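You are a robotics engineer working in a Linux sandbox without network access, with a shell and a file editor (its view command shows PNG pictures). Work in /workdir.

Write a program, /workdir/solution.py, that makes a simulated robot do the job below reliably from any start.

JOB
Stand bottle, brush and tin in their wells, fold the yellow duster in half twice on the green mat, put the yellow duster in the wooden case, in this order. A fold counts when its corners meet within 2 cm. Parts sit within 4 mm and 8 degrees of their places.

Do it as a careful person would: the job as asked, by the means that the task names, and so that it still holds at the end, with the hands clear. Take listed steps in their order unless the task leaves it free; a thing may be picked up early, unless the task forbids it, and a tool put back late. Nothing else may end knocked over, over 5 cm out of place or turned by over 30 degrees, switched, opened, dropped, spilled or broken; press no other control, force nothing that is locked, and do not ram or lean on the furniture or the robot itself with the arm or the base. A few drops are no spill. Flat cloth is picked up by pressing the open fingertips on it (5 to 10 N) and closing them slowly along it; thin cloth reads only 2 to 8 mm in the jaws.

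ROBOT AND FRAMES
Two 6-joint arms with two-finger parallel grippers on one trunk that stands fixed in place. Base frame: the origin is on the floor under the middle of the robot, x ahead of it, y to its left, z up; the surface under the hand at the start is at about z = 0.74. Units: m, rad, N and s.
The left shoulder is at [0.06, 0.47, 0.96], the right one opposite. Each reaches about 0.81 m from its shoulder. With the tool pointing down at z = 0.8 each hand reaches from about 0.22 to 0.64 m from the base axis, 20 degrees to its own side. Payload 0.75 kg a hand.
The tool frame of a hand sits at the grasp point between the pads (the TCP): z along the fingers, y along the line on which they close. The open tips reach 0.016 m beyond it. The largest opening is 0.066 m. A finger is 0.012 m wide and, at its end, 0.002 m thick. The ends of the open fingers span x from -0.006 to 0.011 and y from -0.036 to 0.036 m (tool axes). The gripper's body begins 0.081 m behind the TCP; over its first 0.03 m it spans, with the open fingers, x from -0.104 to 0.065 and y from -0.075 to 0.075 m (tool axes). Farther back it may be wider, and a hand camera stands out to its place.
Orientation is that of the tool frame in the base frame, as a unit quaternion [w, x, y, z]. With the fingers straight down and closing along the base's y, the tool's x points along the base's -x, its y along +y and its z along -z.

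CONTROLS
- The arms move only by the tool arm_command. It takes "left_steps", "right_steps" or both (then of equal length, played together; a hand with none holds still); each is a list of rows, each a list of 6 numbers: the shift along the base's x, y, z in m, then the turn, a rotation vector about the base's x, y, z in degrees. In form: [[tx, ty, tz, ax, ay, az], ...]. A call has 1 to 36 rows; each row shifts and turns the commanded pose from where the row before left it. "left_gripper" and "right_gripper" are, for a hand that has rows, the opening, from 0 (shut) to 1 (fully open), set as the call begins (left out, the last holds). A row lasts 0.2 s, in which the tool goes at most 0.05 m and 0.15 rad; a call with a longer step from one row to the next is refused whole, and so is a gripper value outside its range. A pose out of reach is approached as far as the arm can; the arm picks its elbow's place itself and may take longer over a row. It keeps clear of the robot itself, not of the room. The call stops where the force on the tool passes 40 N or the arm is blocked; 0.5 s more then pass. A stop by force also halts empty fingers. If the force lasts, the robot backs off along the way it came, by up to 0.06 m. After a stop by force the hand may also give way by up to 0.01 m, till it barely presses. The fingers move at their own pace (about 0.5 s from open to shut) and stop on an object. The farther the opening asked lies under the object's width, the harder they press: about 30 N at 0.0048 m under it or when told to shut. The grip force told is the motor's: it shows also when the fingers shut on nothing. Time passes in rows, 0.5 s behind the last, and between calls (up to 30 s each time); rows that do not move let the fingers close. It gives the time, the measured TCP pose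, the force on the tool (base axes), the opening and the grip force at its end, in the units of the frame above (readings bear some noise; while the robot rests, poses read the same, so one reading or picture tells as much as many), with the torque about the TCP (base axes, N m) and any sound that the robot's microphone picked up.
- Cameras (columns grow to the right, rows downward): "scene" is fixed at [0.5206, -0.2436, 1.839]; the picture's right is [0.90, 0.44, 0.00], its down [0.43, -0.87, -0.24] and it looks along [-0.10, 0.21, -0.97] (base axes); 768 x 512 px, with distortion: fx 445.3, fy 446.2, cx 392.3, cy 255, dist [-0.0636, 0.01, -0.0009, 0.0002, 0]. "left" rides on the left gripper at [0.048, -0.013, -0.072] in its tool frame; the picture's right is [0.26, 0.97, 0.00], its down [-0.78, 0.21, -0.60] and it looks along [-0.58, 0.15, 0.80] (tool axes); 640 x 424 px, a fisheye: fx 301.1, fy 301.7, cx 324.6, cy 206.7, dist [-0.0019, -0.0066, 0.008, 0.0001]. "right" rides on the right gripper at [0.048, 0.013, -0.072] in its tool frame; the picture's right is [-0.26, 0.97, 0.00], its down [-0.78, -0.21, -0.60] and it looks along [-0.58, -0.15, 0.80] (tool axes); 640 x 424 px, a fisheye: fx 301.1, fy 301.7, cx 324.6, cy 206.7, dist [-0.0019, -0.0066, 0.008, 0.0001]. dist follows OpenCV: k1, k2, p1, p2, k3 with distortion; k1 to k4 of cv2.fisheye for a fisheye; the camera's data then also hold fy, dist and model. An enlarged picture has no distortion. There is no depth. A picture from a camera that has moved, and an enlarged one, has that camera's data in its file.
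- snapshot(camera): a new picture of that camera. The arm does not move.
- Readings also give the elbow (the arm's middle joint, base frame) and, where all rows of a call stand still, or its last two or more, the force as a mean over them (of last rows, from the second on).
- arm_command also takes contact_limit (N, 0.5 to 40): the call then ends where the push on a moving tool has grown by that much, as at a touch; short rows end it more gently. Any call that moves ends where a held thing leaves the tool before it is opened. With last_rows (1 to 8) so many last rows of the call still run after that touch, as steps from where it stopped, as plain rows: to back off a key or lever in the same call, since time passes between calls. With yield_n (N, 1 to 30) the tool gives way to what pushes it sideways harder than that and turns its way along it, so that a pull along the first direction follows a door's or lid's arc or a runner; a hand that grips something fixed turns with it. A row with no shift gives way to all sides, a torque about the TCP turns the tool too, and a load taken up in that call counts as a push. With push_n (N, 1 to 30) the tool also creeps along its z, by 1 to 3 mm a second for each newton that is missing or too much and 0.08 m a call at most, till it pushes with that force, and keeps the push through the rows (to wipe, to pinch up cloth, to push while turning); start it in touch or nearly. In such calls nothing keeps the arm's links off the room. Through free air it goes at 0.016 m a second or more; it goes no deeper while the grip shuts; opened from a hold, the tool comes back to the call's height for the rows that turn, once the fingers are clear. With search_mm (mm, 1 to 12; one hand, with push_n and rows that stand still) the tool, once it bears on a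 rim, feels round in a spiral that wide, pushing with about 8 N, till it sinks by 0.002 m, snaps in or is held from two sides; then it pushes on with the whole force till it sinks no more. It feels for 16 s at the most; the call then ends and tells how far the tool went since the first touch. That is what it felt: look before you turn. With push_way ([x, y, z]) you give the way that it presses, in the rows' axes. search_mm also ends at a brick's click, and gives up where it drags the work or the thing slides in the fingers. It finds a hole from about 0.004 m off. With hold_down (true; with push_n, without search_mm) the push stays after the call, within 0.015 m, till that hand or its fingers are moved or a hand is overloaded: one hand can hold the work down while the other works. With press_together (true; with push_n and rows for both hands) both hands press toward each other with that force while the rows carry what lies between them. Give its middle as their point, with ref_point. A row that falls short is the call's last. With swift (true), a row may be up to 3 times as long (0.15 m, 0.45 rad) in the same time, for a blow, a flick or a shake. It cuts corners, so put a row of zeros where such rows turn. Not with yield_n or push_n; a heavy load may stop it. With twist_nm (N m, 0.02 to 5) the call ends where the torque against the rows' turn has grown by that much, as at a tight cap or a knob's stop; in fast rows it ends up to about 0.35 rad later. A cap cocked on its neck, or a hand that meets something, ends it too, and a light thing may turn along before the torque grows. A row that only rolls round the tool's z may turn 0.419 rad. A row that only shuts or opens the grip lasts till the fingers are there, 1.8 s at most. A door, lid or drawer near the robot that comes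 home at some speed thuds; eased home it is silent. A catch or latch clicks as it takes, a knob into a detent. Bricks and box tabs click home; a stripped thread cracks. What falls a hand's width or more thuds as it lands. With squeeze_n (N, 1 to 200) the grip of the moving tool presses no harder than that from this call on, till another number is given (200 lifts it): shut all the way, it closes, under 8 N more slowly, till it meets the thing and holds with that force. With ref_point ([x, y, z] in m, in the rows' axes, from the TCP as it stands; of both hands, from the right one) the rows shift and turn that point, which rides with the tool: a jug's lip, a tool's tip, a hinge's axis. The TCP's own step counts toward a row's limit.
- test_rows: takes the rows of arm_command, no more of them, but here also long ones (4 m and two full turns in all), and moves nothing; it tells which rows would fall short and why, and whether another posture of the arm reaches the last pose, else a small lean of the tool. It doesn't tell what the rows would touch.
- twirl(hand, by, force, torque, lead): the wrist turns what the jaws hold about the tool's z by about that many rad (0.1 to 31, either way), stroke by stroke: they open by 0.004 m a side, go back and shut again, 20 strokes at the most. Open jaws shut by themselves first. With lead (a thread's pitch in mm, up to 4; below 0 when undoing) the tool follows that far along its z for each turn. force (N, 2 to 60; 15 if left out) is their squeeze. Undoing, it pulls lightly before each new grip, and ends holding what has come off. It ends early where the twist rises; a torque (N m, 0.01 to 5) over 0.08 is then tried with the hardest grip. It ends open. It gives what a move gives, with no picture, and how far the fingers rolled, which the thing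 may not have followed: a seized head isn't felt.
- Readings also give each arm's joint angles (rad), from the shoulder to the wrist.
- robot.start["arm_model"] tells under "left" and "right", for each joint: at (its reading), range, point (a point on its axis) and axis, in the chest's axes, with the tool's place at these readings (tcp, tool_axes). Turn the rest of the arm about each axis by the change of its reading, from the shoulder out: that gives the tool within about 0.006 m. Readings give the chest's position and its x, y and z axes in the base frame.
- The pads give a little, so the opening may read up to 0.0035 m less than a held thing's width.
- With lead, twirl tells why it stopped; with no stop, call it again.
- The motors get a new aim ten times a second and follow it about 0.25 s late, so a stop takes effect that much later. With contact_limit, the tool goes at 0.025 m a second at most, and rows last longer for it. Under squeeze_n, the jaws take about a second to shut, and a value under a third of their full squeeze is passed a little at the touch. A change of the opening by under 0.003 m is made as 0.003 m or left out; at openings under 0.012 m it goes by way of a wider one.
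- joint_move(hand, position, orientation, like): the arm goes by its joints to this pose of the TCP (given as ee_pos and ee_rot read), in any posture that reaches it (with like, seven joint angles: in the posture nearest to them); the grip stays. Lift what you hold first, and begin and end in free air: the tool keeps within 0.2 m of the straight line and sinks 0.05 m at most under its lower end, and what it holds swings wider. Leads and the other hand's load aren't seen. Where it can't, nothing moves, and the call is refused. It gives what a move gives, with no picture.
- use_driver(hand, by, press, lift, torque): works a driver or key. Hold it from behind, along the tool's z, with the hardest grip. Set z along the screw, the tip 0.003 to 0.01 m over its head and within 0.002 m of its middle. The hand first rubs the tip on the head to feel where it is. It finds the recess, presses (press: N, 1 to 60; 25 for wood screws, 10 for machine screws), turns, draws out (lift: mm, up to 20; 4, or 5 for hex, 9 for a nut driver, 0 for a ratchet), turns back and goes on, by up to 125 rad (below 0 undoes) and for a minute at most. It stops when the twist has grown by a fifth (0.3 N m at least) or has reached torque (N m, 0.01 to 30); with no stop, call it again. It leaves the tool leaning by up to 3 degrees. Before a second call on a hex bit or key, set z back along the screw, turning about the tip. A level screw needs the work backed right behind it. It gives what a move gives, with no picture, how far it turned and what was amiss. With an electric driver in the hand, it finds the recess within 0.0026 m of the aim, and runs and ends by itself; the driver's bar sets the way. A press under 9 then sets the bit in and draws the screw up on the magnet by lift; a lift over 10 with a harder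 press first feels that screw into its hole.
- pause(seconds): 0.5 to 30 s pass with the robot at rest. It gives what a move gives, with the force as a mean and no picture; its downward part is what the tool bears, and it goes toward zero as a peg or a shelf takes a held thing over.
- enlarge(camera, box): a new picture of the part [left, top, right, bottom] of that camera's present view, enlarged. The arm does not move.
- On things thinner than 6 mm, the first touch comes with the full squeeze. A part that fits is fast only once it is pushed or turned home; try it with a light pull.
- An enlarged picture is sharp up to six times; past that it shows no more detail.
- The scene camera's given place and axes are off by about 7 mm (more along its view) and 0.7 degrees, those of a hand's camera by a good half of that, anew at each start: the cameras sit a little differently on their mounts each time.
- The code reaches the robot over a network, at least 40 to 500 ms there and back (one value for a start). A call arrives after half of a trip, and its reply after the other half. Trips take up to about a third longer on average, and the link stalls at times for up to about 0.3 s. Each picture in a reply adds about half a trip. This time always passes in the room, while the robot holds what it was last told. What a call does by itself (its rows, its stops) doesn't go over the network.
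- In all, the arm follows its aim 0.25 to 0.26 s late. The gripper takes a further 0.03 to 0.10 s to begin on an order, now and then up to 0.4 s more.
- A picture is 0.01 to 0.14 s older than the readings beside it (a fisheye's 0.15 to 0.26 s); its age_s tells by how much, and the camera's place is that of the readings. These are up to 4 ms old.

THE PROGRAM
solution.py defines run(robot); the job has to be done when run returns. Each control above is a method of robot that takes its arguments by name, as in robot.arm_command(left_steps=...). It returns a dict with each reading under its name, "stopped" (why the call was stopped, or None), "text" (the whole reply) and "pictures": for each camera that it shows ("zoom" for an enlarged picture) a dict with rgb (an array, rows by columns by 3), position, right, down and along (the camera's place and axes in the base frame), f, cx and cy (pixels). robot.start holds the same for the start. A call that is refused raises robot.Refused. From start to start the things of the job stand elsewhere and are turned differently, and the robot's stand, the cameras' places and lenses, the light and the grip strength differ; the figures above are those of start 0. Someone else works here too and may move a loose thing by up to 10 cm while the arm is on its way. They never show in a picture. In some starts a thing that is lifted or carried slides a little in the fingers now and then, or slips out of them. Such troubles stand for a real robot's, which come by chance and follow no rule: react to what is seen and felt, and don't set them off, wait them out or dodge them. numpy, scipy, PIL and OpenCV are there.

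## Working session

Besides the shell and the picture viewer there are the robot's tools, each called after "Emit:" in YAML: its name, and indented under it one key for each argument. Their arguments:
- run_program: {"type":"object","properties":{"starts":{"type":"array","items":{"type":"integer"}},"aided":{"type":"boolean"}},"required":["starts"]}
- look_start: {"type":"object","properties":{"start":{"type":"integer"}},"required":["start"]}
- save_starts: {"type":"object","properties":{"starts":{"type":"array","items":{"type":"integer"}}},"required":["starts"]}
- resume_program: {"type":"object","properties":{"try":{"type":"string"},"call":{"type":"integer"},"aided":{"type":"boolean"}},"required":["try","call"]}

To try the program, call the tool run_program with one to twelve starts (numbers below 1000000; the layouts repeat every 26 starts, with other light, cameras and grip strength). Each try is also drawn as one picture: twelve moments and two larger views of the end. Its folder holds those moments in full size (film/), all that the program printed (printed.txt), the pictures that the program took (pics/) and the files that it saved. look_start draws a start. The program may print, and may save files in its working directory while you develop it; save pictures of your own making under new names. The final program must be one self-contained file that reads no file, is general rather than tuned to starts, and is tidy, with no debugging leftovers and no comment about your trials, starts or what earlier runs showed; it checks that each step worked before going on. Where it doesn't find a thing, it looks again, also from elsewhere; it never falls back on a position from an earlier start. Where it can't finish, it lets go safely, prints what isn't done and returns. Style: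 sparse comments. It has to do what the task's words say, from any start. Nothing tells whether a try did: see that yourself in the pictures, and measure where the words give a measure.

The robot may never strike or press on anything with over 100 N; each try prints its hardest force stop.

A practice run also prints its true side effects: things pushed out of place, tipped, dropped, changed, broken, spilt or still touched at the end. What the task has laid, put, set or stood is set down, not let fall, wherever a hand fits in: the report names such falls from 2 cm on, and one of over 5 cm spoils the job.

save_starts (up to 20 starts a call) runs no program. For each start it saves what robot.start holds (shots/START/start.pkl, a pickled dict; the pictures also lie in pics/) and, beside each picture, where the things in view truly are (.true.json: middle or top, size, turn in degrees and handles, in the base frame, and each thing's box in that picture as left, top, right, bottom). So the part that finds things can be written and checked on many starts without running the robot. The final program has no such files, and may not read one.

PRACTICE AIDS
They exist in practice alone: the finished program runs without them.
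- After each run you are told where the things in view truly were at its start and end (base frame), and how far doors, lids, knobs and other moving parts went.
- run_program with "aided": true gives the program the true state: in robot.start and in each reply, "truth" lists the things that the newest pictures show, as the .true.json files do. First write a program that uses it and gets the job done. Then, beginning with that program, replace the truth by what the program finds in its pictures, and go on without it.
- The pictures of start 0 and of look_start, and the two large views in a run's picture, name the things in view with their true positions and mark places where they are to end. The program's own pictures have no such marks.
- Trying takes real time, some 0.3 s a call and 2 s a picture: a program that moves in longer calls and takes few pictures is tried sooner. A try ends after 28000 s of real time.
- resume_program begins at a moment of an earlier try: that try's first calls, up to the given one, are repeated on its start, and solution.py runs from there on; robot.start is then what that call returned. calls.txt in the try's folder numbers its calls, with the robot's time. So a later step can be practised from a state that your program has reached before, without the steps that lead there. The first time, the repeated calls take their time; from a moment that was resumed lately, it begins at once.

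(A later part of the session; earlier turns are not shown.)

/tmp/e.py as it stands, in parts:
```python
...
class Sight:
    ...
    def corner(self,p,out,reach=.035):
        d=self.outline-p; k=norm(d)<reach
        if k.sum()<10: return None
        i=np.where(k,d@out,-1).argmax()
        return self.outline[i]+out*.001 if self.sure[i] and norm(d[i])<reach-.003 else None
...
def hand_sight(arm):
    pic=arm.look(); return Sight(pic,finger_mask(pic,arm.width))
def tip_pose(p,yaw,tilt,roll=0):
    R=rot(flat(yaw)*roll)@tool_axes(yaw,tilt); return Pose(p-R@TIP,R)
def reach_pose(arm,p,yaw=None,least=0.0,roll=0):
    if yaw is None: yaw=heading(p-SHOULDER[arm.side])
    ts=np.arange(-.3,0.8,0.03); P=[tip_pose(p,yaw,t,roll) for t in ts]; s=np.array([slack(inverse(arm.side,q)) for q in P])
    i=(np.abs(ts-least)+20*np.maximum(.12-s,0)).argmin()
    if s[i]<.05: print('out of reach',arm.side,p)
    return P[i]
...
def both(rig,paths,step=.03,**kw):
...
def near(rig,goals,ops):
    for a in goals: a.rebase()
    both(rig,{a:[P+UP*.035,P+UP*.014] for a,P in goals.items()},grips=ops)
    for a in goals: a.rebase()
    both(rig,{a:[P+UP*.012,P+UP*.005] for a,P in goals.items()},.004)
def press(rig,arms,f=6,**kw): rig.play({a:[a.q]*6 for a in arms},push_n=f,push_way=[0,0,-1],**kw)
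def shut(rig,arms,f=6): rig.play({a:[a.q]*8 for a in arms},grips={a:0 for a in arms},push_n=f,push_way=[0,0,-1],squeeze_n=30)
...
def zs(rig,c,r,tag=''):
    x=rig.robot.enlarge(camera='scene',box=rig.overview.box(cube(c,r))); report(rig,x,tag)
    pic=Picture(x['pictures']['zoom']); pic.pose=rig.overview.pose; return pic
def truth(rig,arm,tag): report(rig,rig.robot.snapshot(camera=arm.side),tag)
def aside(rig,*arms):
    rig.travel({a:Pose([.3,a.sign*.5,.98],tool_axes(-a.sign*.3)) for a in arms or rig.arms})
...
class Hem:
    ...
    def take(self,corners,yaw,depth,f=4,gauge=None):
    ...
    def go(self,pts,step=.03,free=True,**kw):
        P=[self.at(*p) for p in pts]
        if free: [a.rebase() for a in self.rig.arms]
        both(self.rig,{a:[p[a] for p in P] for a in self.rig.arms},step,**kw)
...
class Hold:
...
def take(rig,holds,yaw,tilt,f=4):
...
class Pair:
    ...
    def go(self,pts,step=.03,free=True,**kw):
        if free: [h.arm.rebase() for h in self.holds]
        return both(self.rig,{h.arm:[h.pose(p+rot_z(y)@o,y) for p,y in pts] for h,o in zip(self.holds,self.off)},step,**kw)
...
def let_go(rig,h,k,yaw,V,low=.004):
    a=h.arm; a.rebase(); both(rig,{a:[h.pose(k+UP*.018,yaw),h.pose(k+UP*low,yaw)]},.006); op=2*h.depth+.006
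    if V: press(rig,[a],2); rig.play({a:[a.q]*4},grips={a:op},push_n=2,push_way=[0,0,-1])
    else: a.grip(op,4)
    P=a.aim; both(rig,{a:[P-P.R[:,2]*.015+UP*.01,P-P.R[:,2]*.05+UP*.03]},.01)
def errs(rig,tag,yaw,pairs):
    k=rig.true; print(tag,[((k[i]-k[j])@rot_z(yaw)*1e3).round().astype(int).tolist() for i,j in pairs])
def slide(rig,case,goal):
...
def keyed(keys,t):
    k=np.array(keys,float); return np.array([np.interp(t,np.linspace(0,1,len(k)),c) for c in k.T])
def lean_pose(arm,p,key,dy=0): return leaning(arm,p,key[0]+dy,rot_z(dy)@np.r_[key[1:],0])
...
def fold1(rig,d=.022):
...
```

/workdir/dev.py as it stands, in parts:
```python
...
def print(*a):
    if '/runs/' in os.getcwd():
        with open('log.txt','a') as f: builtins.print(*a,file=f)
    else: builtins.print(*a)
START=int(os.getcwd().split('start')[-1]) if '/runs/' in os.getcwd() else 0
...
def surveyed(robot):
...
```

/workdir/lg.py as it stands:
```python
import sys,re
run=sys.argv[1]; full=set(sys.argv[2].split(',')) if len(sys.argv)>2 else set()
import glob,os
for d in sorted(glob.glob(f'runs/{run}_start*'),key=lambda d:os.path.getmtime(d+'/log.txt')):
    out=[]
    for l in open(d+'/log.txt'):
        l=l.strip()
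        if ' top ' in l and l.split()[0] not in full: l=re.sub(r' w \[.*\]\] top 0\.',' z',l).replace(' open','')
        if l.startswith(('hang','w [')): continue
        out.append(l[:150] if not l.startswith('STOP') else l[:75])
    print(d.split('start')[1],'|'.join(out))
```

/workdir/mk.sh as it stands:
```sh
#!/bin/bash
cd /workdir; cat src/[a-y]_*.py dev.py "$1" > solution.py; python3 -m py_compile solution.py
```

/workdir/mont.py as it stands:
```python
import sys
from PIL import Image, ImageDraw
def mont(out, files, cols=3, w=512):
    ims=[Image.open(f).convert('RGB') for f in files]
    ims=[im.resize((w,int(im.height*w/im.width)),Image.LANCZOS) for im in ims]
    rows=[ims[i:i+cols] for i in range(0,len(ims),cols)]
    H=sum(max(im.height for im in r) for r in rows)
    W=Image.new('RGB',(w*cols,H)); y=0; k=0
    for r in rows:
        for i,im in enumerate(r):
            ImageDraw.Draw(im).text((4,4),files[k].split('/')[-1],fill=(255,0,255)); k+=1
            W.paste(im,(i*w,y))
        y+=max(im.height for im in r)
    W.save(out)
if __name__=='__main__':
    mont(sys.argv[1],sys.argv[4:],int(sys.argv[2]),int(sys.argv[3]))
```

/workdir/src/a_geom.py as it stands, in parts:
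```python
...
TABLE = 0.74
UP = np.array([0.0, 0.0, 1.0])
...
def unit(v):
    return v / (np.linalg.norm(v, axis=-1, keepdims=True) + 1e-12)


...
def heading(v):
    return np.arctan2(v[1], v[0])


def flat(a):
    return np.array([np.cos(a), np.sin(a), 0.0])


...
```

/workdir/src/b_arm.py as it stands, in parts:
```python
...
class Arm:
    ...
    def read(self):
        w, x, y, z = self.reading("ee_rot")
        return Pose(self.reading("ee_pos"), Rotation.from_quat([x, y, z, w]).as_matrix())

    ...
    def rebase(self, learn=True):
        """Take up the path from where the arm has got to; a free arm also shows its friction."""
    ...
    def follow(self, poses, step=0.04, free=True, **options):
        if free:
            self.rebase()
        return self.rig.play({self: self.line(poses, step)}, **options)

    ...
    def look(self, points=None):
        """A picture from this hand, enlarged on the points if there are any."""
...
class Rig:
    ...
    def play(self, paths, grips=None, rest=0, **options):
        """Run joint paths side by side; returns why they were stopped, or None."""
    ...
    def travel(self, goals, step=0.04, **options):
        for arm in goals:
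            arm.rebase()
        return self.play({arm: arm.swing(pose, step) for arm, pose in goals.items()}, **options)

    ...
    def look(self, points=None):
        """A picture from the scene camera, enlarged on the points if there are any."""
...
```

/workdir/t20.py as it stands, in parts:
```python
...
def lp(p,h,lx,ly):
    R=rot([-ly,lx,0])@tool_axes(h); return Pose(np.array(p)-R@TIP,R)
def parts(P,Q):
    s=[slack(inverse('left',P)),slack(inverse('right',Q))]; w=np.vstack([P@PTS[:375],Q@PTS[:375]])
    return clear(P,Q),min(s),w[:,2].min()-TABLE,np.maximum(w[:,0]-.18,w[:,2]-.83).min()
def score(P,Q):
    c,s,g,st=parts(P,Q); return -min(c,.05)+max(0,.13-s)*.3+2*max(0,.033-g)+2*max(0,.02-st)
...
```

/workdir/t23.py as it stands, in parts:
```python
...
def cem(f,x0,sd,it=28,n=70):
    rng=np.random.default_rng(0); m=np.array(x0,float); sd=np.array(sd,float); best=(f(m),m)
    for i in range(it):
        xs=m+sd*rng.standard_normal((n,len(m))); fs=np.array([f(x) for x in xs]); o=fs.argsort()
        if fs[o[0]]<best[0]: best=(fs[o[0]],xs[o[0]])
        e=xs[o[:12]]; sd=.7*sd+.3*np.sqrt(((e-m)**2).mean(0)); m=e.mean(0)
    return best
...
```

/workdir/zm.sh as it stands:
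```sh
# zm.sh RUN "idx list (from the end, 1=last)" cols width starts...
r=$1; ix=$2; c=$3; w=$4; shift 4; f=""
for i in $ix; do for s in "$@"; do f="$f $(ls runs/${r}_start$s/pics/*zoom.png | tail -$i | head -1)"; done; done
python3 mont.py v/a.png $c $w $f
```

View /workdir/v/a.png

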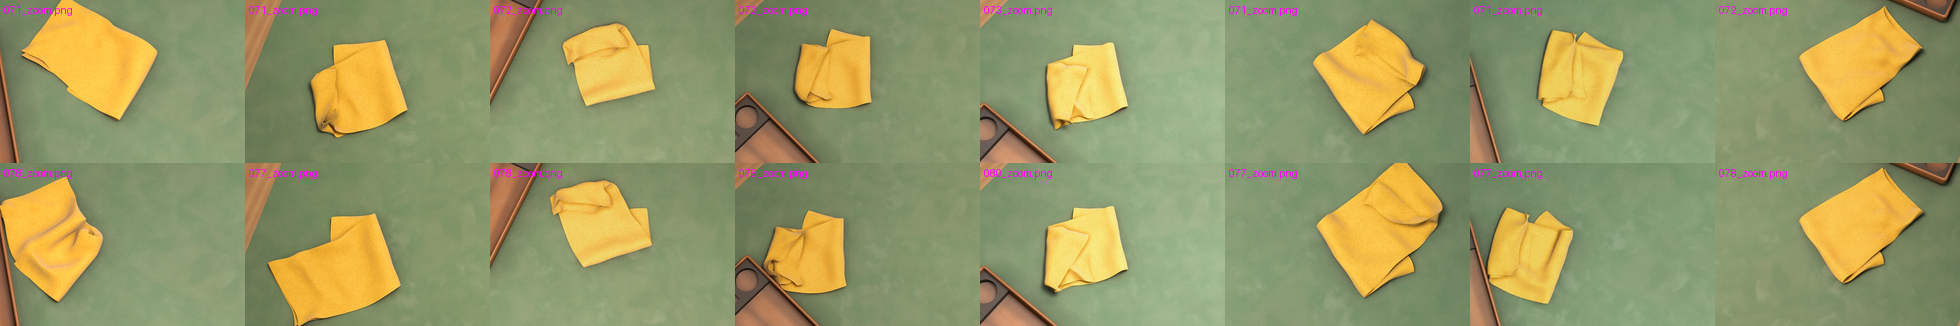

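```bash
cd /workdir && cat >> cl4.py <<'E'
def flip(rig,k,anti,d,zl,zr,sl,sr,side=-.025):
    L,R=rig.arms; q=np.pi/4; S1,S0,F0,F1=k; s=unit(S1-S0+F1-F0); v=np.cross(s,UP); dy=heading(v)+q
    KL=[(0,-.1,.47),(.7,-.05,.4),(1.4,0,.7)] if anti else [(0,-.25,.42),(0,-.05,.6),(.2,.1,.75)]
    KR=[(-1.57,0,-.47),(-1.57,.2,-.6),(-1.57,0,-.5)]
    h=Hold(L,S0,q,q,[0,0],d); take(rig,[h],heading(v),.25,6); pl=h.corner+unit(s+v)*h.depth
    both(rig,{L:[lean_pose(L,pl+UP*.008,KL[0],dy)]},.008)
    g=unit(s-v); pr=F0+g*.017; P=tip_pose(pr,dy-2*q,-.42); rig.travel({R:P+UP*.05-g*.04},grips={R:.058}); R.follow([P+UP*.04],rest=1)
    k=hand_sight(R).corner(F0,-g,.045); pr=(F0 if k is None else k)+g*.016
    P=tip_pose(pr,dy-2*q,-.42); near(rig,{R:P},{}); press(rig,[R],5); shut(rig,[R],5)
    both(rig,{R:[lean_pose(R,pr+UP*.012,KR[0],dy)]},.008); print('w',L.width,R.width)
    el=S0+s*sl+v*side; er=S0+s*sr+v*(side+.1)
    def at(t,a,b,z):
        e=np.pi-np.arcsin(z/.115); return a+(b-a)*(1-np.cos(t*e))/(1-np.cos(e))+UP*max(.115*np.sin(t*e),.01)
    ts=np.linspace(0,1,9)[1:]; [a.rebase() for a in rig.arms]
    both(rig,{L:[lean_pose(L,at(t,pl,el,zl),keyed(KL,t),dy) for t in ts],R:[lean_pose(R,at(t,pr,er,zr),keyed(KR,t),dy) for t in ts]},.015)
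    rig.play({a:[a.q]*4 for a in rig.arms},grips={L:.06,R:.05},squeeze_n=200)
    both(rig,{L:[L.aim+UP*.06],R:[R.aim+UP*.06-Y*.02]},.02); aside(rig); return s,v
def carry_in(rig,T,v,home,d,f):
    L=rig.left; q=np.pi/4; y0=heading(v); dg=flat(y0-q); K=max((T(i) for i in range(4)),key=lambda p:-p@dg); m=T([0,1,2,3]); K=m+dg*((K-m)@dg)
    P=reach_pose(L,K+dg*d,y0-q,.1); rig.travel({L:P+UP*.05},grips={L:.066},rest=1); L.look(); near(rig,{L:P},{}); press(rig,[L],f); shut(rig,[L],f)
    h=Hold(L,K,-q,-q,[0,0],d); P=Pair(rig,[h],y0,0); g=flat(-q); o=home+[-.092,.06,.005]; n=.17
    P.go([(P.mid+UP*.03,y0)],.008,False); print('w',L.width); truth(rig,L,''); print('z',((rig.true[:,2]-TABLE)*1e3).round())
    P.go([(P.mid+dg*.04+UP*.12,y0),(P.mid+UP*(n+.05),y0),(o+g*(n+.02)+UP*(n+.05),0),(o+g*n+UP*n,0),(o+g*(n-.07)+UP*(n-.04),0),(o+g*.02+UP*.04,0)],.02)
    let_go(rig,h,o,0,0,.006); aside(rig,L); zs(rig,o+g*.08,[.13,.13,0],'CASE')
E
cat > e16.py <<'E'
def run(robot):
    rig,case=surveyed(robot); L,R=rig.arms; q=np.pi/4
    V=[2,8,10,3,13,22,28,34,36,29,39,48].index(START); anti=V%2; z=[.05,.08][V//2%2]; print('variant anti',anti,z)
    home=np.array([.46,.35,TABLE]); slide(rig,case,home); aside(rig)
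    k,T=fold1(rig); sl=.125+np.sqrt(.1**2-z*z); s,v=flip(rig,k,anti,.02,z,z,sl,sl+.025); out=unit(s-v); c=k[0]-out*.08
    S=Sight(zs(rig,c,[.12,.12,0],'FLIP'),high=(.8,.23)); errs(rig,'e2',heading(s),[(0,3),(1,3),(2,3)])
    y=heading(v)+.3; h=Hold(L,T([1,2]),-q,-q,[0,0],.02); take(rig,[h],y,.1,6); P=Pair(rig,[h],y,0); goal=T([0,3])-out*.003
    P.go([(P.mid+UP*.025,y)],.008,False); print('w',L.width)
    P.go([(goal-out*.015+UP*.035,heading(v))],.012); let_go(rig,h,goal,heading(v),0,.006); aside(rig,L)
    zs(rig,c,[.12,.12,0],'FOLD2'); errs(rig,'e3',heading(s),[(0,3),(1,3),(2,3)])
    carry_in(rig,T,v,home,.024,8)
E
cat cl2.py cl3.py cl4.py e16.py > /tmp/e.py && ./mk.sh /tmp/e.py
```

```text
(no output)
```

Emit:
run_program:
  starts: [2,8,10,3,13,22,28,34]
  aided: true

```text
start 2: the program ran to its end; ended at 161 s after 81 calls; force stops 0; side effects: none; picture: runs/024_start2/film.png
truly, at the start (base frame, m): fluid bottle middle [0.62, 0.411, 0.782], turned -1.0 degrees; record brush middle [0.516, 0.405, 0.759], turned -2.0 degrees; putty tin middle [0.314, 0.382, 0.757], turned -145.0 degrees; yellow duster middle [0.555, -0.097, 0.74], its own corners [[0.384, 0.004, 0.741], [0.474, -0.271, 0.741], [0.717, -0.196, 0.741], [0.627, 0.078, 0.743]], 100% lying open; green mat top [0.435, 0.07, 0.74], turned 90.0 degrees; wooden case top [0.496, 0.21, 0.745], turned -90.0 degrees
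truly, at the end (base frame, m): fluid bottle middle [0.62, 0.424, 0.782], turned -23.0 degrees; record brush middle [0.486, 0.47, 0.759], turned -1.0 degrees; putty tin middle [0.307, 0.385, 0.757], turned -135.0 degrees; yellow duster middle [0.438, 0.294, 0.762], its own corners [[0.533, 0.229, 0.741], [0.37, 0.416, 0.751], [0.388, 0.413, 0.746], [0.497, 0.228, 0.741]], 31% lying open; green mat top [0.435, 0.07, 0.74], turned 90.0 degrees; wooden case top [0.428, 0.35, 0.745], turned -91.0 degrees; switch spacer middle [0.475, -0.568, 0.807], turned -90.0 degrees; switch spacer middle [0.475, -0.568, 0.783], turned -90.0 degrees; green wafer middle [0.475, -0.6, 0.795], turned -90.0 degrees; switch spacer middle [0.475, -0.632, 0.807], turned -90.0 degrees; selector base middle [0.475, -0.6, 0.8], turned -90.0 degrees; scrap tray middle [0.49, -0.4, 0.752], turned -90.0 degrees; wooden case middle [0.457, 0.35, 0.755], turned -91.0 degrees; new wafer middle [0.45, -0.795, 0.765], turned -90.0 degrees; burnt wafer middle [0.61, -0.61, 0.743], turned -98.0 degrees; scale plate middle [0.545, -0.795, 0.764], turned -90.0 degrees

start 8: the program ran to its end; ended at 166 s after 82 calls; force stops 1, the hardest at 40 N; side effects: none; picture: runs/024_start8/film.png
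truly, at the start (base frame, m): fluid bottle middle [0.702, 0.256, 0.782], turned 22.0 degrees; record brush middle [0.578, 0.409, 0.759], turned -168.0 degrees; putty tin middle [0.467, 0.426, 0.757], turned 88.0 degrees; yellow duster middle [0.501, -0.119, 0.74], its own corners [[0.337, -0.006, 0.741], [0.408, -0.287, 0.741], [0.655, -0.23, 0.741], [0.584, 0.051, 0.743]], 100% lying open; green mat top [0.435, 0.07, 0.74], turned 90.0 degrees; wooden case top [0.496, 0.21, 0.745], turned -90.0 degrees; wooden case middle [0.525, 0.21, 0.755], turned -90.0 degrees
truly, at the end (base frame, m): fluid bottle middle [0.702, 0.256, 0.782], turned 22.0 degrees; record brush middle [0.559, 0.459, 0.759], turned 178.0 degrees; putty tin middle [0.461, 0.467, 0.757], turned 63.0 degrees; yellow duster middle [0.442, 0.278, 0.758], its own corners [[0.5, 0.211, 0.743], [0.359, 0.402, 0.755], [0.378, 0.301, 0.767], [0.475, 0.142, 0.74]], 42% lying open; green mat top [0.435, 0.07, 0.74], turned 90.0 degrees; wooden case top [0.432, 0.343, 0.745], turned -92.0 degrees; green wafer middle [0.475, -0.6, 0.795], turned -90.0 degrees; selector base middle [0.475, -0.6, 0.8], turned -90.0 degrees; scrap tray middle [0.49, -0.4, 0.752], turned -90.0 degrees; wooden case middle [0.461, 0.342, 0.755], turned -92.0 degrees; new wafer middle [0.45, -0.795, 0.765], turned -90.0 degrees

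start 10: the program ran to its end; ended at 171 s after 81 calls; force stops 1, the hardest at 40 N; side effects: none; picture: runs/024_start10/film.png
truly, at the start (base frame, m): fluid bottle middle [0.644, 0.43, 0.782], turned 54.0 degrees; record brush middle [0.479, 0.422, 0.759], turned 15.0 degrees; putty tin middle [0.575, 0.385, 0.757], turned -39.0 degrees; yellow duster middle [0.55, -0.104, 0.74], its own corners [[0.44, 0.063, 0.741], [0.401, -0.224, 0.741], [0.651, -0.264, 0.741], [0.691, 0.022, 0.743]], 100% lying open; green mat top [0.435, 0.07, 0.74], turned 90.0 degrees; wooden case top [0.496, 0.21, 0.745], turned -90.0 degrees; wooden case middle [0.525, 0.21, 0.755], turned -90.0 degrees
truly, at the end (base frame, m): fluid bottle middle [0.644, 0.43, 0.782], turned 54.0 degrees; record brush middle [0.466, 0.458, 0.759], turned -2.0 degrees; putty tin middle [0.562, 0.461, 0.757], turned -100.0 degrees; yellow duster middle [0.456, 0.287, 0.761], its own corners [[0.532, 0.182, 0.741], [0.502, 0.317, 0.746], [0.336, 0.39, 0.769], [0.505, 0.217, 0.747]], 37% lying open; green mat top [0.435, 0.07, 0.74], turned 90.0 degrees; wooden case top [0.43, 0.339, 0.745], turned -91.0 degrees; switch spacer middle [0.475, -0.568, 0.807], turned -90.0 degrees; switch spacer middle [0.475, -0.568, 0.783], turned -90.0 degrees; green wafer middle [0.475, -0.6, 0.795], turned -90.0 degrees; switch spacer middle [0.475, -0.632, 0.807], turned -90.0 degrees; selector base middle [0.475, -0.6, 0.8], turned -90.0 degrees; wooden case middle [0.459, 0.338, 0.755], turned -91.0 degrees; scrap tray middle [0.49, -0.4, 0.752], turned -90.0 degrees; new wafer middle [0.45, -0.795, 0.765], turned -90.0 degrees; burnt wafer middle [0.61, -0.61, 0.743], turned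 -98.0 degrees; scale plate middle [0.545, -0.795, 0.764], turned -90.0 degrees

start 3: the program ran to its end; ended at 178 s after 81 calls; force stops 0; side effects: none; picture: runs/024_start3/film.png
truly, at the start (base frame, m): fluid bottle middle [0.598, 0.371, 0.782], turned 158.0 degrees; record brush middle [0.685, 0.352, 0.759], turned 141.0 degrees; putty tin middle [0.308, 0.308, 0.757], turned 151.0 degrees; yellow duster middle [0.498, -0.175, 0.74], its own corners [[0.372, -0.02, 0.741], [0.362, -0.309, 0.741], [0.615, -0.323, 0.741], [0.625, -0.035, 0.743]], 100% lying open; green mat top [0.435, 0.02, 0.74], turned 90.0 degrees; wooden case top [0.496, 0.16, 0.745], turned -90.0 degrees
truly, at the end (base frame, m): fluid bottle middle [0.585, 0.459, 0.782], turned 95.0 degrees; record brush middle [0.685, 0.352, 0.759], turned 141.0 degrees; putty tin middle [0.306, 0.309, 0.757], turned 153.0 degrees; yellow duster middle [0.456, 0.31, 0.765], its own corners [[0.467, 0.224, 0.741], [0.365, 0.4, 0.776], [0.393, 0.349, 0.768], [0.445, 0.202, 0.749]], 26% lying open; green mat top [0.435, 0.02, 0.74], turned 90.0 degrees; wooden case top [0.427, 0.34, 0.745], turned -91.0 degrees; switch spacer middle [0.475, -0.618, 0.807], turned -90.0 degrees; switch spacer middle [0.475, -0.618, 0.783], turned -90.0 degrees; green wafer middle [0.475, -0.65, 0.795], turned -90.0 degrees; scrap tray middle [0.49, -0.45, 0.752], turned -90.0 degrees; switch spacer middle [0.475, -0.682, 0.807], turned -90.0 degrees; selector base middle [0.475, -0.65, 0.8], turned -90.0 degrees; wooden case middle [0.456, 0.34, 0.755], turned -91.0 degrees; burnt wafer middle [0.61, -0.66, 0.743], turned -98.0 degrees; new wafer middle [0.45, -0.845, 0.765],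 turned -90.0 degrees

start 13: the program ran to its end; ended at 196 s after 81 calls; force stops 0; side effects: none; picture: runs/024_start13/film.png
truly, at the start (base frame, m): fluid bottle middle [0.661, 0.303, 0.782], turned -94.0 degrees; record brush middle [0.467, 0.367, 0.759], turned -27.0 degrees; putty tin middle [0.346, 0.286, 0.757], turned -169.0 degrees; yellow duster middle [0.499, -0.167, 0.74], its own corners [[0.367, -0.018, 0.741], [0.369, -0.307, 0.741], [0.622, -0.31, 0.741], [0.62, -0.021, 0.743]], 100% lying open; green mat top [0.435, 0.02, 0.74], turned 90.0 degrees; wooden case top [0.496, 0.16, 0.745], turned -90.0 degrees; wooden case middle [0.525, 0.16, 0.755], turned -90.0 degrees
truly, at the end (base frame, m): fluid bottle middle [0.661, 0.303, 0.782], turned -94.0 degrees; record brush middle [0.439, 0.494, 0.759], turned -23.0 degrees; putty tin middle [0.308, 0.304, 0.757], turned -111.0 degrees; yellow duster middle [0.448, 0.299, 0.758], its own corners [[0.5, 0.237, 0.742], [0.369, 0.416, 0.758], [0.368, 0.416, 0.771], [0.469, 0.237, 0.74]], 35% lying open; green mat top [0.435, 0.02, 0.74], turned 90.0 degrees; wooden case top [0.429, 0.343, 0.745], turned -91.0 degrees; switch spacer middle [0.475, -0.618, 0.807], turned -90.0 degrees; switch spacer middle [0.475, -0.618, 0.783], turned -90.0 degrees; green wafer middle [0.475, -0.65, 0.795], turned -90.0 degrees; switch spacer middle [0.475, -0.682, 0.807], turned -90.0 degrees; scrap tray middle [0.49, -0.45, 0.752], turned -90.0 degrees; selector base middle [0.475, -0.65, 0.8], turned -90.0 degrees; wooden case middle [0.458, 0.343, 0.755], turned -91.0 degrees; burnt wafer middle [0.61, -0.66, 0.743], turned -98.0 degrees; new wafer middle [0.45, -0.845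, 0.765], turned -90.0 degrees

start 22: the program ran to its end; ended at 162 s after 81 calls; force stops 1, the hardest at 40 N; side effects: none; picture: runs/024_start22/film.png
truly, at the start (base frame, m): fluid bottle middle [0.701, 0.239, 0.782], turned -169.0 degrees; record brush middle [0.372, 0.361, 0.759], turned 133.0 degrees; putty tin middle [0.455, 0.34, 0.757], turned 44.0 degrees; yellow duster middle [0.549, -0.145, 0.74], its own corners [[0.435, 0.018, 0.741], [0.403, -0.27, 0.741], [0.655, -0.303, 0.741], [0.686, -0.015, 0.743]], 100% lying open; green mat top [0.435, 0.02, 0.74], turned 90.0 degrees; wooden case top [0.496, 0.16, 0.745], turned -90.0 degrees; wooden case middle [0.525, 0.16, 0.755], turned -90.0 degrees
truly, at the end (base frame, m): fluid bottle middle [0.701, 0.239, 0.782], turned -169.0 degrees; record brush middle [0.32, 0.478, 0.759], turned 161.0 degrees; putty tin middle [0.422, 0.495, 0.757], turned 13.0 degrees; yellow duster middle [0.437, 0.336, 0.76], its own corners [[0.368, 0.397, 0.751], [0.369, 0.408, 0.762], [0.376, 0.401, 0.773], [0.48, 0.263, 0.749]], 23% lying open; green mat top [0.435, 0.02, 0.74], turned 90.0 degrees; wooden case top [0.432, 0.345, 0.745], turned -91.0 degrees; switch spacer middle [0.475, -0.618, 0.807], turned -90.0 degrees; switch spacer middle [0.475, -0.618, 0.783], turned -90.0 degrees; green wafer middle [0.475, -0.65, 0.795], turned -90.0 degrees; scrap tray middle [0.49, -0.45, 0.752], turned -90.0 degrees; switch spacer middle [0.475, -0.682, 0.807], turned -90.0 degrees; selector base middle [0.475, -0.65, 0.8], turned -90.0 degrees; wooden case middle [0.461, 0.344, 0.755], turned -91.0 degrees; burnt wafer middle [0.61, -0.66, 0.743], turned -98.0 degrees; new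 wafer middle [0.45, -0.845, 0.765], turned -90.0 degrees

start 28: the program ran to its end; ended at 183 s after 94 calls; force stops 1, the hardest at 40 N; side effects: none; picture: runs/024_start28/film.png
truly, at the start (base frame, m): fluid bottle middle [0.62, 0.411, 0.782], turned -1.0 degrees; record brush middle [0.516, 0.405, 0.759], turned -2.0 degrees; putty tin middle [0.314, 0.382, 0.757], turned -145.0 degrees; yellow duster middle [0.555, -0.097, 0.74], its own corners [[0.384, 0.004, 0.741], [0.474, -0.27, 0.741], [0.717, -0.196, 0.741], [0.627, 0.078, 0.743]], 100% lying open; green mat top [0.435, 0.07, 0.74], turned 90.0 degrees; wooden case top [0.496, 0.21, 0.745], turned -90.0 degrees; wooden case middle [0.525, 0.21, 0.755], turned -90.0 degrees
truly, at the end (base frame, m): fluid bottle middle [0.621, 0.416, 0.782], turned -8.0 degrees; record brush middle [0.487, 0.468, 0.759], turned 0.0 degrees; putty tin middle [0.305, 0.386, 0.757], turned -134.0 degrees; yellow duster middle [0.426, 0.339, 0.758], its own corners [[0.37, 0.407, 0.753], [0.345, 0.363, 0.746], [0.385, 0.425, 0.768], [0.46, 0.198, 0.759]], 29% lying open; green mat top [0.435, 0.07, 0.74], turned 90.0 degrees; wooden case top [0.426, 0.349, 0.745], turned -90.0 degrees; switch spacer middle [0.475, -0.568, 0.807], turned -90.0 degrees; switch spacer middle [0.475, -0.568, 0.783], turned -90.0 degrees; green wafer middle [0.475, -0.6, 0.795], turned -90.0 degrees; switch spacer middle [0.475, -0.632, 0.807], turned -90.0 degrees; selector base middle [0.475, -0.6, 0.8], turned -90.0 degrees; scrap tray middle [0.49, -0.4, 0.752], turned -90.0 degrees; wooden case middle [0.455, 0.348, 0.755], turned -90.0 degrees; new wafer middle [0.45, -0.795, 0.765], turned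 -90.0 degrees; burnt wafer middle [0.61, -0.61, 0.743], turned -98.0 degrees; scale plate middle [0.545, -0.795, 0.764], turned -90.0 degrees

start 34: the program ran to its end; ended at 165 s after 81 calls; force stops 0; side effects: none; picture: runs/024_start34/film.png
truly, at the start (base frame, m): fluid bottle middle [0.702, 0.256, 0.782], turned 22.0 degrees; record brush middle [0.578, 0.409, 0.759], turned -168.0 degrees; putty tin middle [0.467, 0.426, 0.757], turned 88.0 degrees; yellow duster middle [0.501, -0.119, 0.74], its own corners [[0.337, -0.006, 0.741], [0.408, -0.287, 0.741], [0.655, -0.23, 0.741], [0.584, 0.051, 0.743]], 100% lying open; green mat top [0.435, 0.07, 0.74], turned 90.0 degrees; wooden case top [0.496, 0.21, 0.745], turned -90.0 degrees; wooden case middle [0.525, 0.21, 0.755], turned -90.0 degrees
truly, at the end (base frame, m): fluid bottle middle [0.702, 0.256, 0.782], turned 22.0 degrees; record brush middle [0.559, 0.459, 0.759], turned 179.0 degrees; putty tin middle [0.461, 0.466, 0.757], turned 58.0 degrees; yellow duster middle [0.425, 0.331, 0.761], its own corners [[0.526, 0.215, 0.785], [0.391, 0.397, 0.749], [0.357, 0.386, 0.75], [0.447, 0.301, 0.746]], 26% lying open; green mat top [0.435, 0.07, 0.74], turned 90.0 degrees; wooden case top [0.435, 0.341, 0.745], turned -91.0 degrees; switch spacer middle [0.475, -0.568, 0.807], turned -90.0 degrees; green wafer middle [0.475, -0.6, 0.795], turned -90.0 degrees; selector base middle [0.475, -0.6, 0.8], turned -90.0 degrees; scrap tray middle [0.49, -0.4, 0.752], turned -90.0 degrees; wooden case middle [0.464, 0.341, 0.755], turned -91.0 degrees; new wafer middle [0.45, -0.795, 0.765], turned -90.0 degrees; burnt wafer middle [0.61, -0.61, 0.743], turned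 -98.0 degrees; scale plate middle [0.545, -0.795, 0.764], turned -90.0 degrees
```

```bash
cd /workdir && python3 lg.py 024 | sed 's/|FOLD1[^|]*|e1[^|]*//; s/|F0 moved[^|]*//; s/ z[0-9]* [0-9.]* AD [0-9]* BC [0-9]*//g'; bash zm.sh 024 "3 2" 8 245 2 8 10 3 13 22 28 34
```

```text
22 variant anti 1 0.05|w 0.0016 0.0022|FLIP max 96|e2 [[-6, 19, 6], [-19, 90, 24], [-56, 72, 31]]|w 0.0022|FOLD2 max 36|e3 [[-15, 32, 5], [3, 18, 14], [-15, 15, 28]]|w 0.0033|z [50. 64. 71.  1.]|CASE max 183
8 variant anti 1 0.05|w 0.0019 0.0019|FLIP max 104|e2 [[0, 11, 5], [-24, 69, 33], [-90, 51, 9]]|unseen left|w 0.0022|FOLD2 max 87|e3 [[2, 11, 0], [-15, 84, 16], [-48, 22, 20]]|w 0.0026|z [ 4. 25. 21.  1.]|CASE max 285
2 variant anti 0 0.05|w 0.0025 0.0015|FLIP max 101|e2 [[0, 6, 1], [-72, 50, 27], [-90, 45, 5]]|unseen left|w 0.0021|FOLD2 max 58|e3 [[3, 4, 1], [17, 54, 11], [33, 14, 1]]|w 0.0027|z [ 2. 40. 28.  1.]|CASE max 248
34 variant anti 1 0.08|unseen right|w 0.0023 0.002|FLIP max 143|e2 [[5, -13, 6], [-102, 53, 9], [-124, 49, 4]]|unseen left|w 0.002|FOLD2 max 25|e3 [[10, -18, 0], [16, 2, 15], [5, 3, 4]]|w 0.0023|z [ 4. 11. 11.  1.]|CASE max 243
10 variant anti 0 0.08|w 0.0035 0.0019|FLIP max 90|e2 [[0, 9, 2], [-78, 14, 19], [-90, 10, 3]]|unseen left|w 0.0042|FOLD2 max 64|e3 [[23, 7, -1], [43, 23, 42], [3, -14, 29]]|w 0.0026|z [ 3. 25. 55.  1.]|CASE max 287
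28 variant anti 0 0.08|retry right 0.0474 [1.5, 1.5, 0.2]|w 0.0022 0.0018|FLIP max 145|e2 [[-5, 16, 5], [-108, 66, 18], [-131, 62, 6]]|unseen left|retry left 0.0 [-6.7, 9.8, 8.9]|w 0.0016|FOLD2 max 94|e3 [[-3, 12, 2], [-75, 53, 19], [-8, 26, 15]]|w 0.0034|z [26.  8. 60.  1.]|CASE max 239
3 variant anti 1 0.08|w 0.002 0.0017|FLIP max 125|e2 [[7, -3, 5], [-72, 25, 33], [-117, 13, 10]]|unseen left|w 0.0026|FOLD2 max 58|e3 [[7, 0, 0], [41, 10, 29], [-17, 7, 31]]|w 0.0023|z [ 8. 43. 32.  1.]|CASE max 215
13 variant anti 0 0.05|w 0.0025 0.0013|FLIP max 92|e2 [[7, -10, 4], [-29, 64, 7], [-39, 70, 11]]|w 0.0021|FOLD2 max 32|e3 [[6, -13, 0], [-4, 1, 8], [6, 13, 19]]|w 0.0021|z [ 2. 45. 56.  1.]|CASE max 224
```

View /workdir/v/a.png

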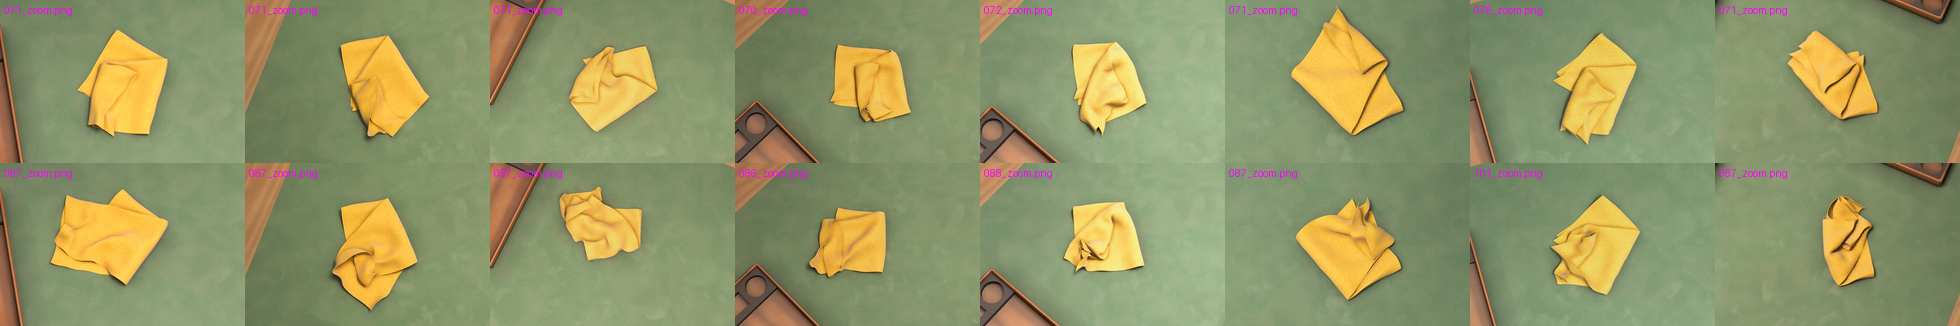

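```bash
cd /workdir && cat > t25.py <<'E'
exec(open('t23.py').read().split('def case')[0])
def case(tag,h0,r0):
    va=-np.pi/4; v=flat(va); s=flat(va+np.pi/2); S0=np.array([.285,-.065,TABLE]); i=.018
    a=S0+s*.025+v*i; b=S0+s*.264+v*i; w=v*(.126-2*i)
    def poses(x):
        L=[np.r_[h0,-flat(h0)[:2]*x[1]],np.r_[h0,x[3:5]],np.r_[h0,x[5:7]]]
        R=[np.r_[r0,-flat(r0)[:2]*x[0]],np.r_[r0,x[7:9]],np.r_[r0,x[9:11]]]
        P=[a,(a+b)/2+UP*.11,b+UP*.012]; out=[]
        for k,t in ((0,0),(0,.5),(1,0),(1,.5),(1,1)):
            mix=lambda Z:Z[k]*(1-t)+Z[k+1]*t
            out.append((lp(mix(P),*mix(L)),lp(mix(P)+w,*mix(R))))
        return out,L,R
    def f(x):
        o,L,R=poses(x); sc=[score(p,q) for p,q in o]
        return np.mean(sc)+max(sc)+.004*sum((z[1:]**2).sum() for z in L+R)
    r=cem(f,[-.3,.4,0,-.2,.3,-.2,.3,0,-.4,-.3,-.4],[.25]*11,20,60)
    o,L,R=poses(r[1]); print(tag,round(r[0],3),'L',np.round(L,2).tolist(),'R',np.round(R,2).tolist(),'\n',np.round([parts(p,q) for p,q in o],3).T[:3].tolist())
case('',-.785,float(sys.argv[1]))
E
(timeout 550 python3 t25.py -.785 > /tmp/o0 & timeout 550 python3 t25.py 2.356 > /tmp/o1; wait); cat /tmp/o0 /tmp/o1
```

```text
 -0.073 L [[-0.78, -0.35, 0.35], [-0.78, -0.49, 0.27], [-0.78, -0.01, 0.72]] R [[-0.78, 0.34, -0.34], [-0.78, 0.15, -1.0], [-0.78, -0.41, -0.6]] 
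 [[0.038, 0.057, 0.071, 0.062, 0.049], [0.202, 0.25, 0.312, 0.131, 0.131], [0.036, 0.056, 0.073, 0.065, 0.03]]
 -0.027 L [[-0.78, -0.33, 0.33], [-0.78, -0.3, 0.45], [-0.78, 0.07, 0.72]] R [[2.36, 0.43, -0.43], [2.36, 0.47, -1.21], [2.36, -0.36, -0.63]] 
 [[0.005, 0.049, 0.072, 0.066, 0.046], [0.23, 0.173, 0.204, 0.274, 0.124], [0.033, 0.051, 0.069, 0.059, 0.03]]
```

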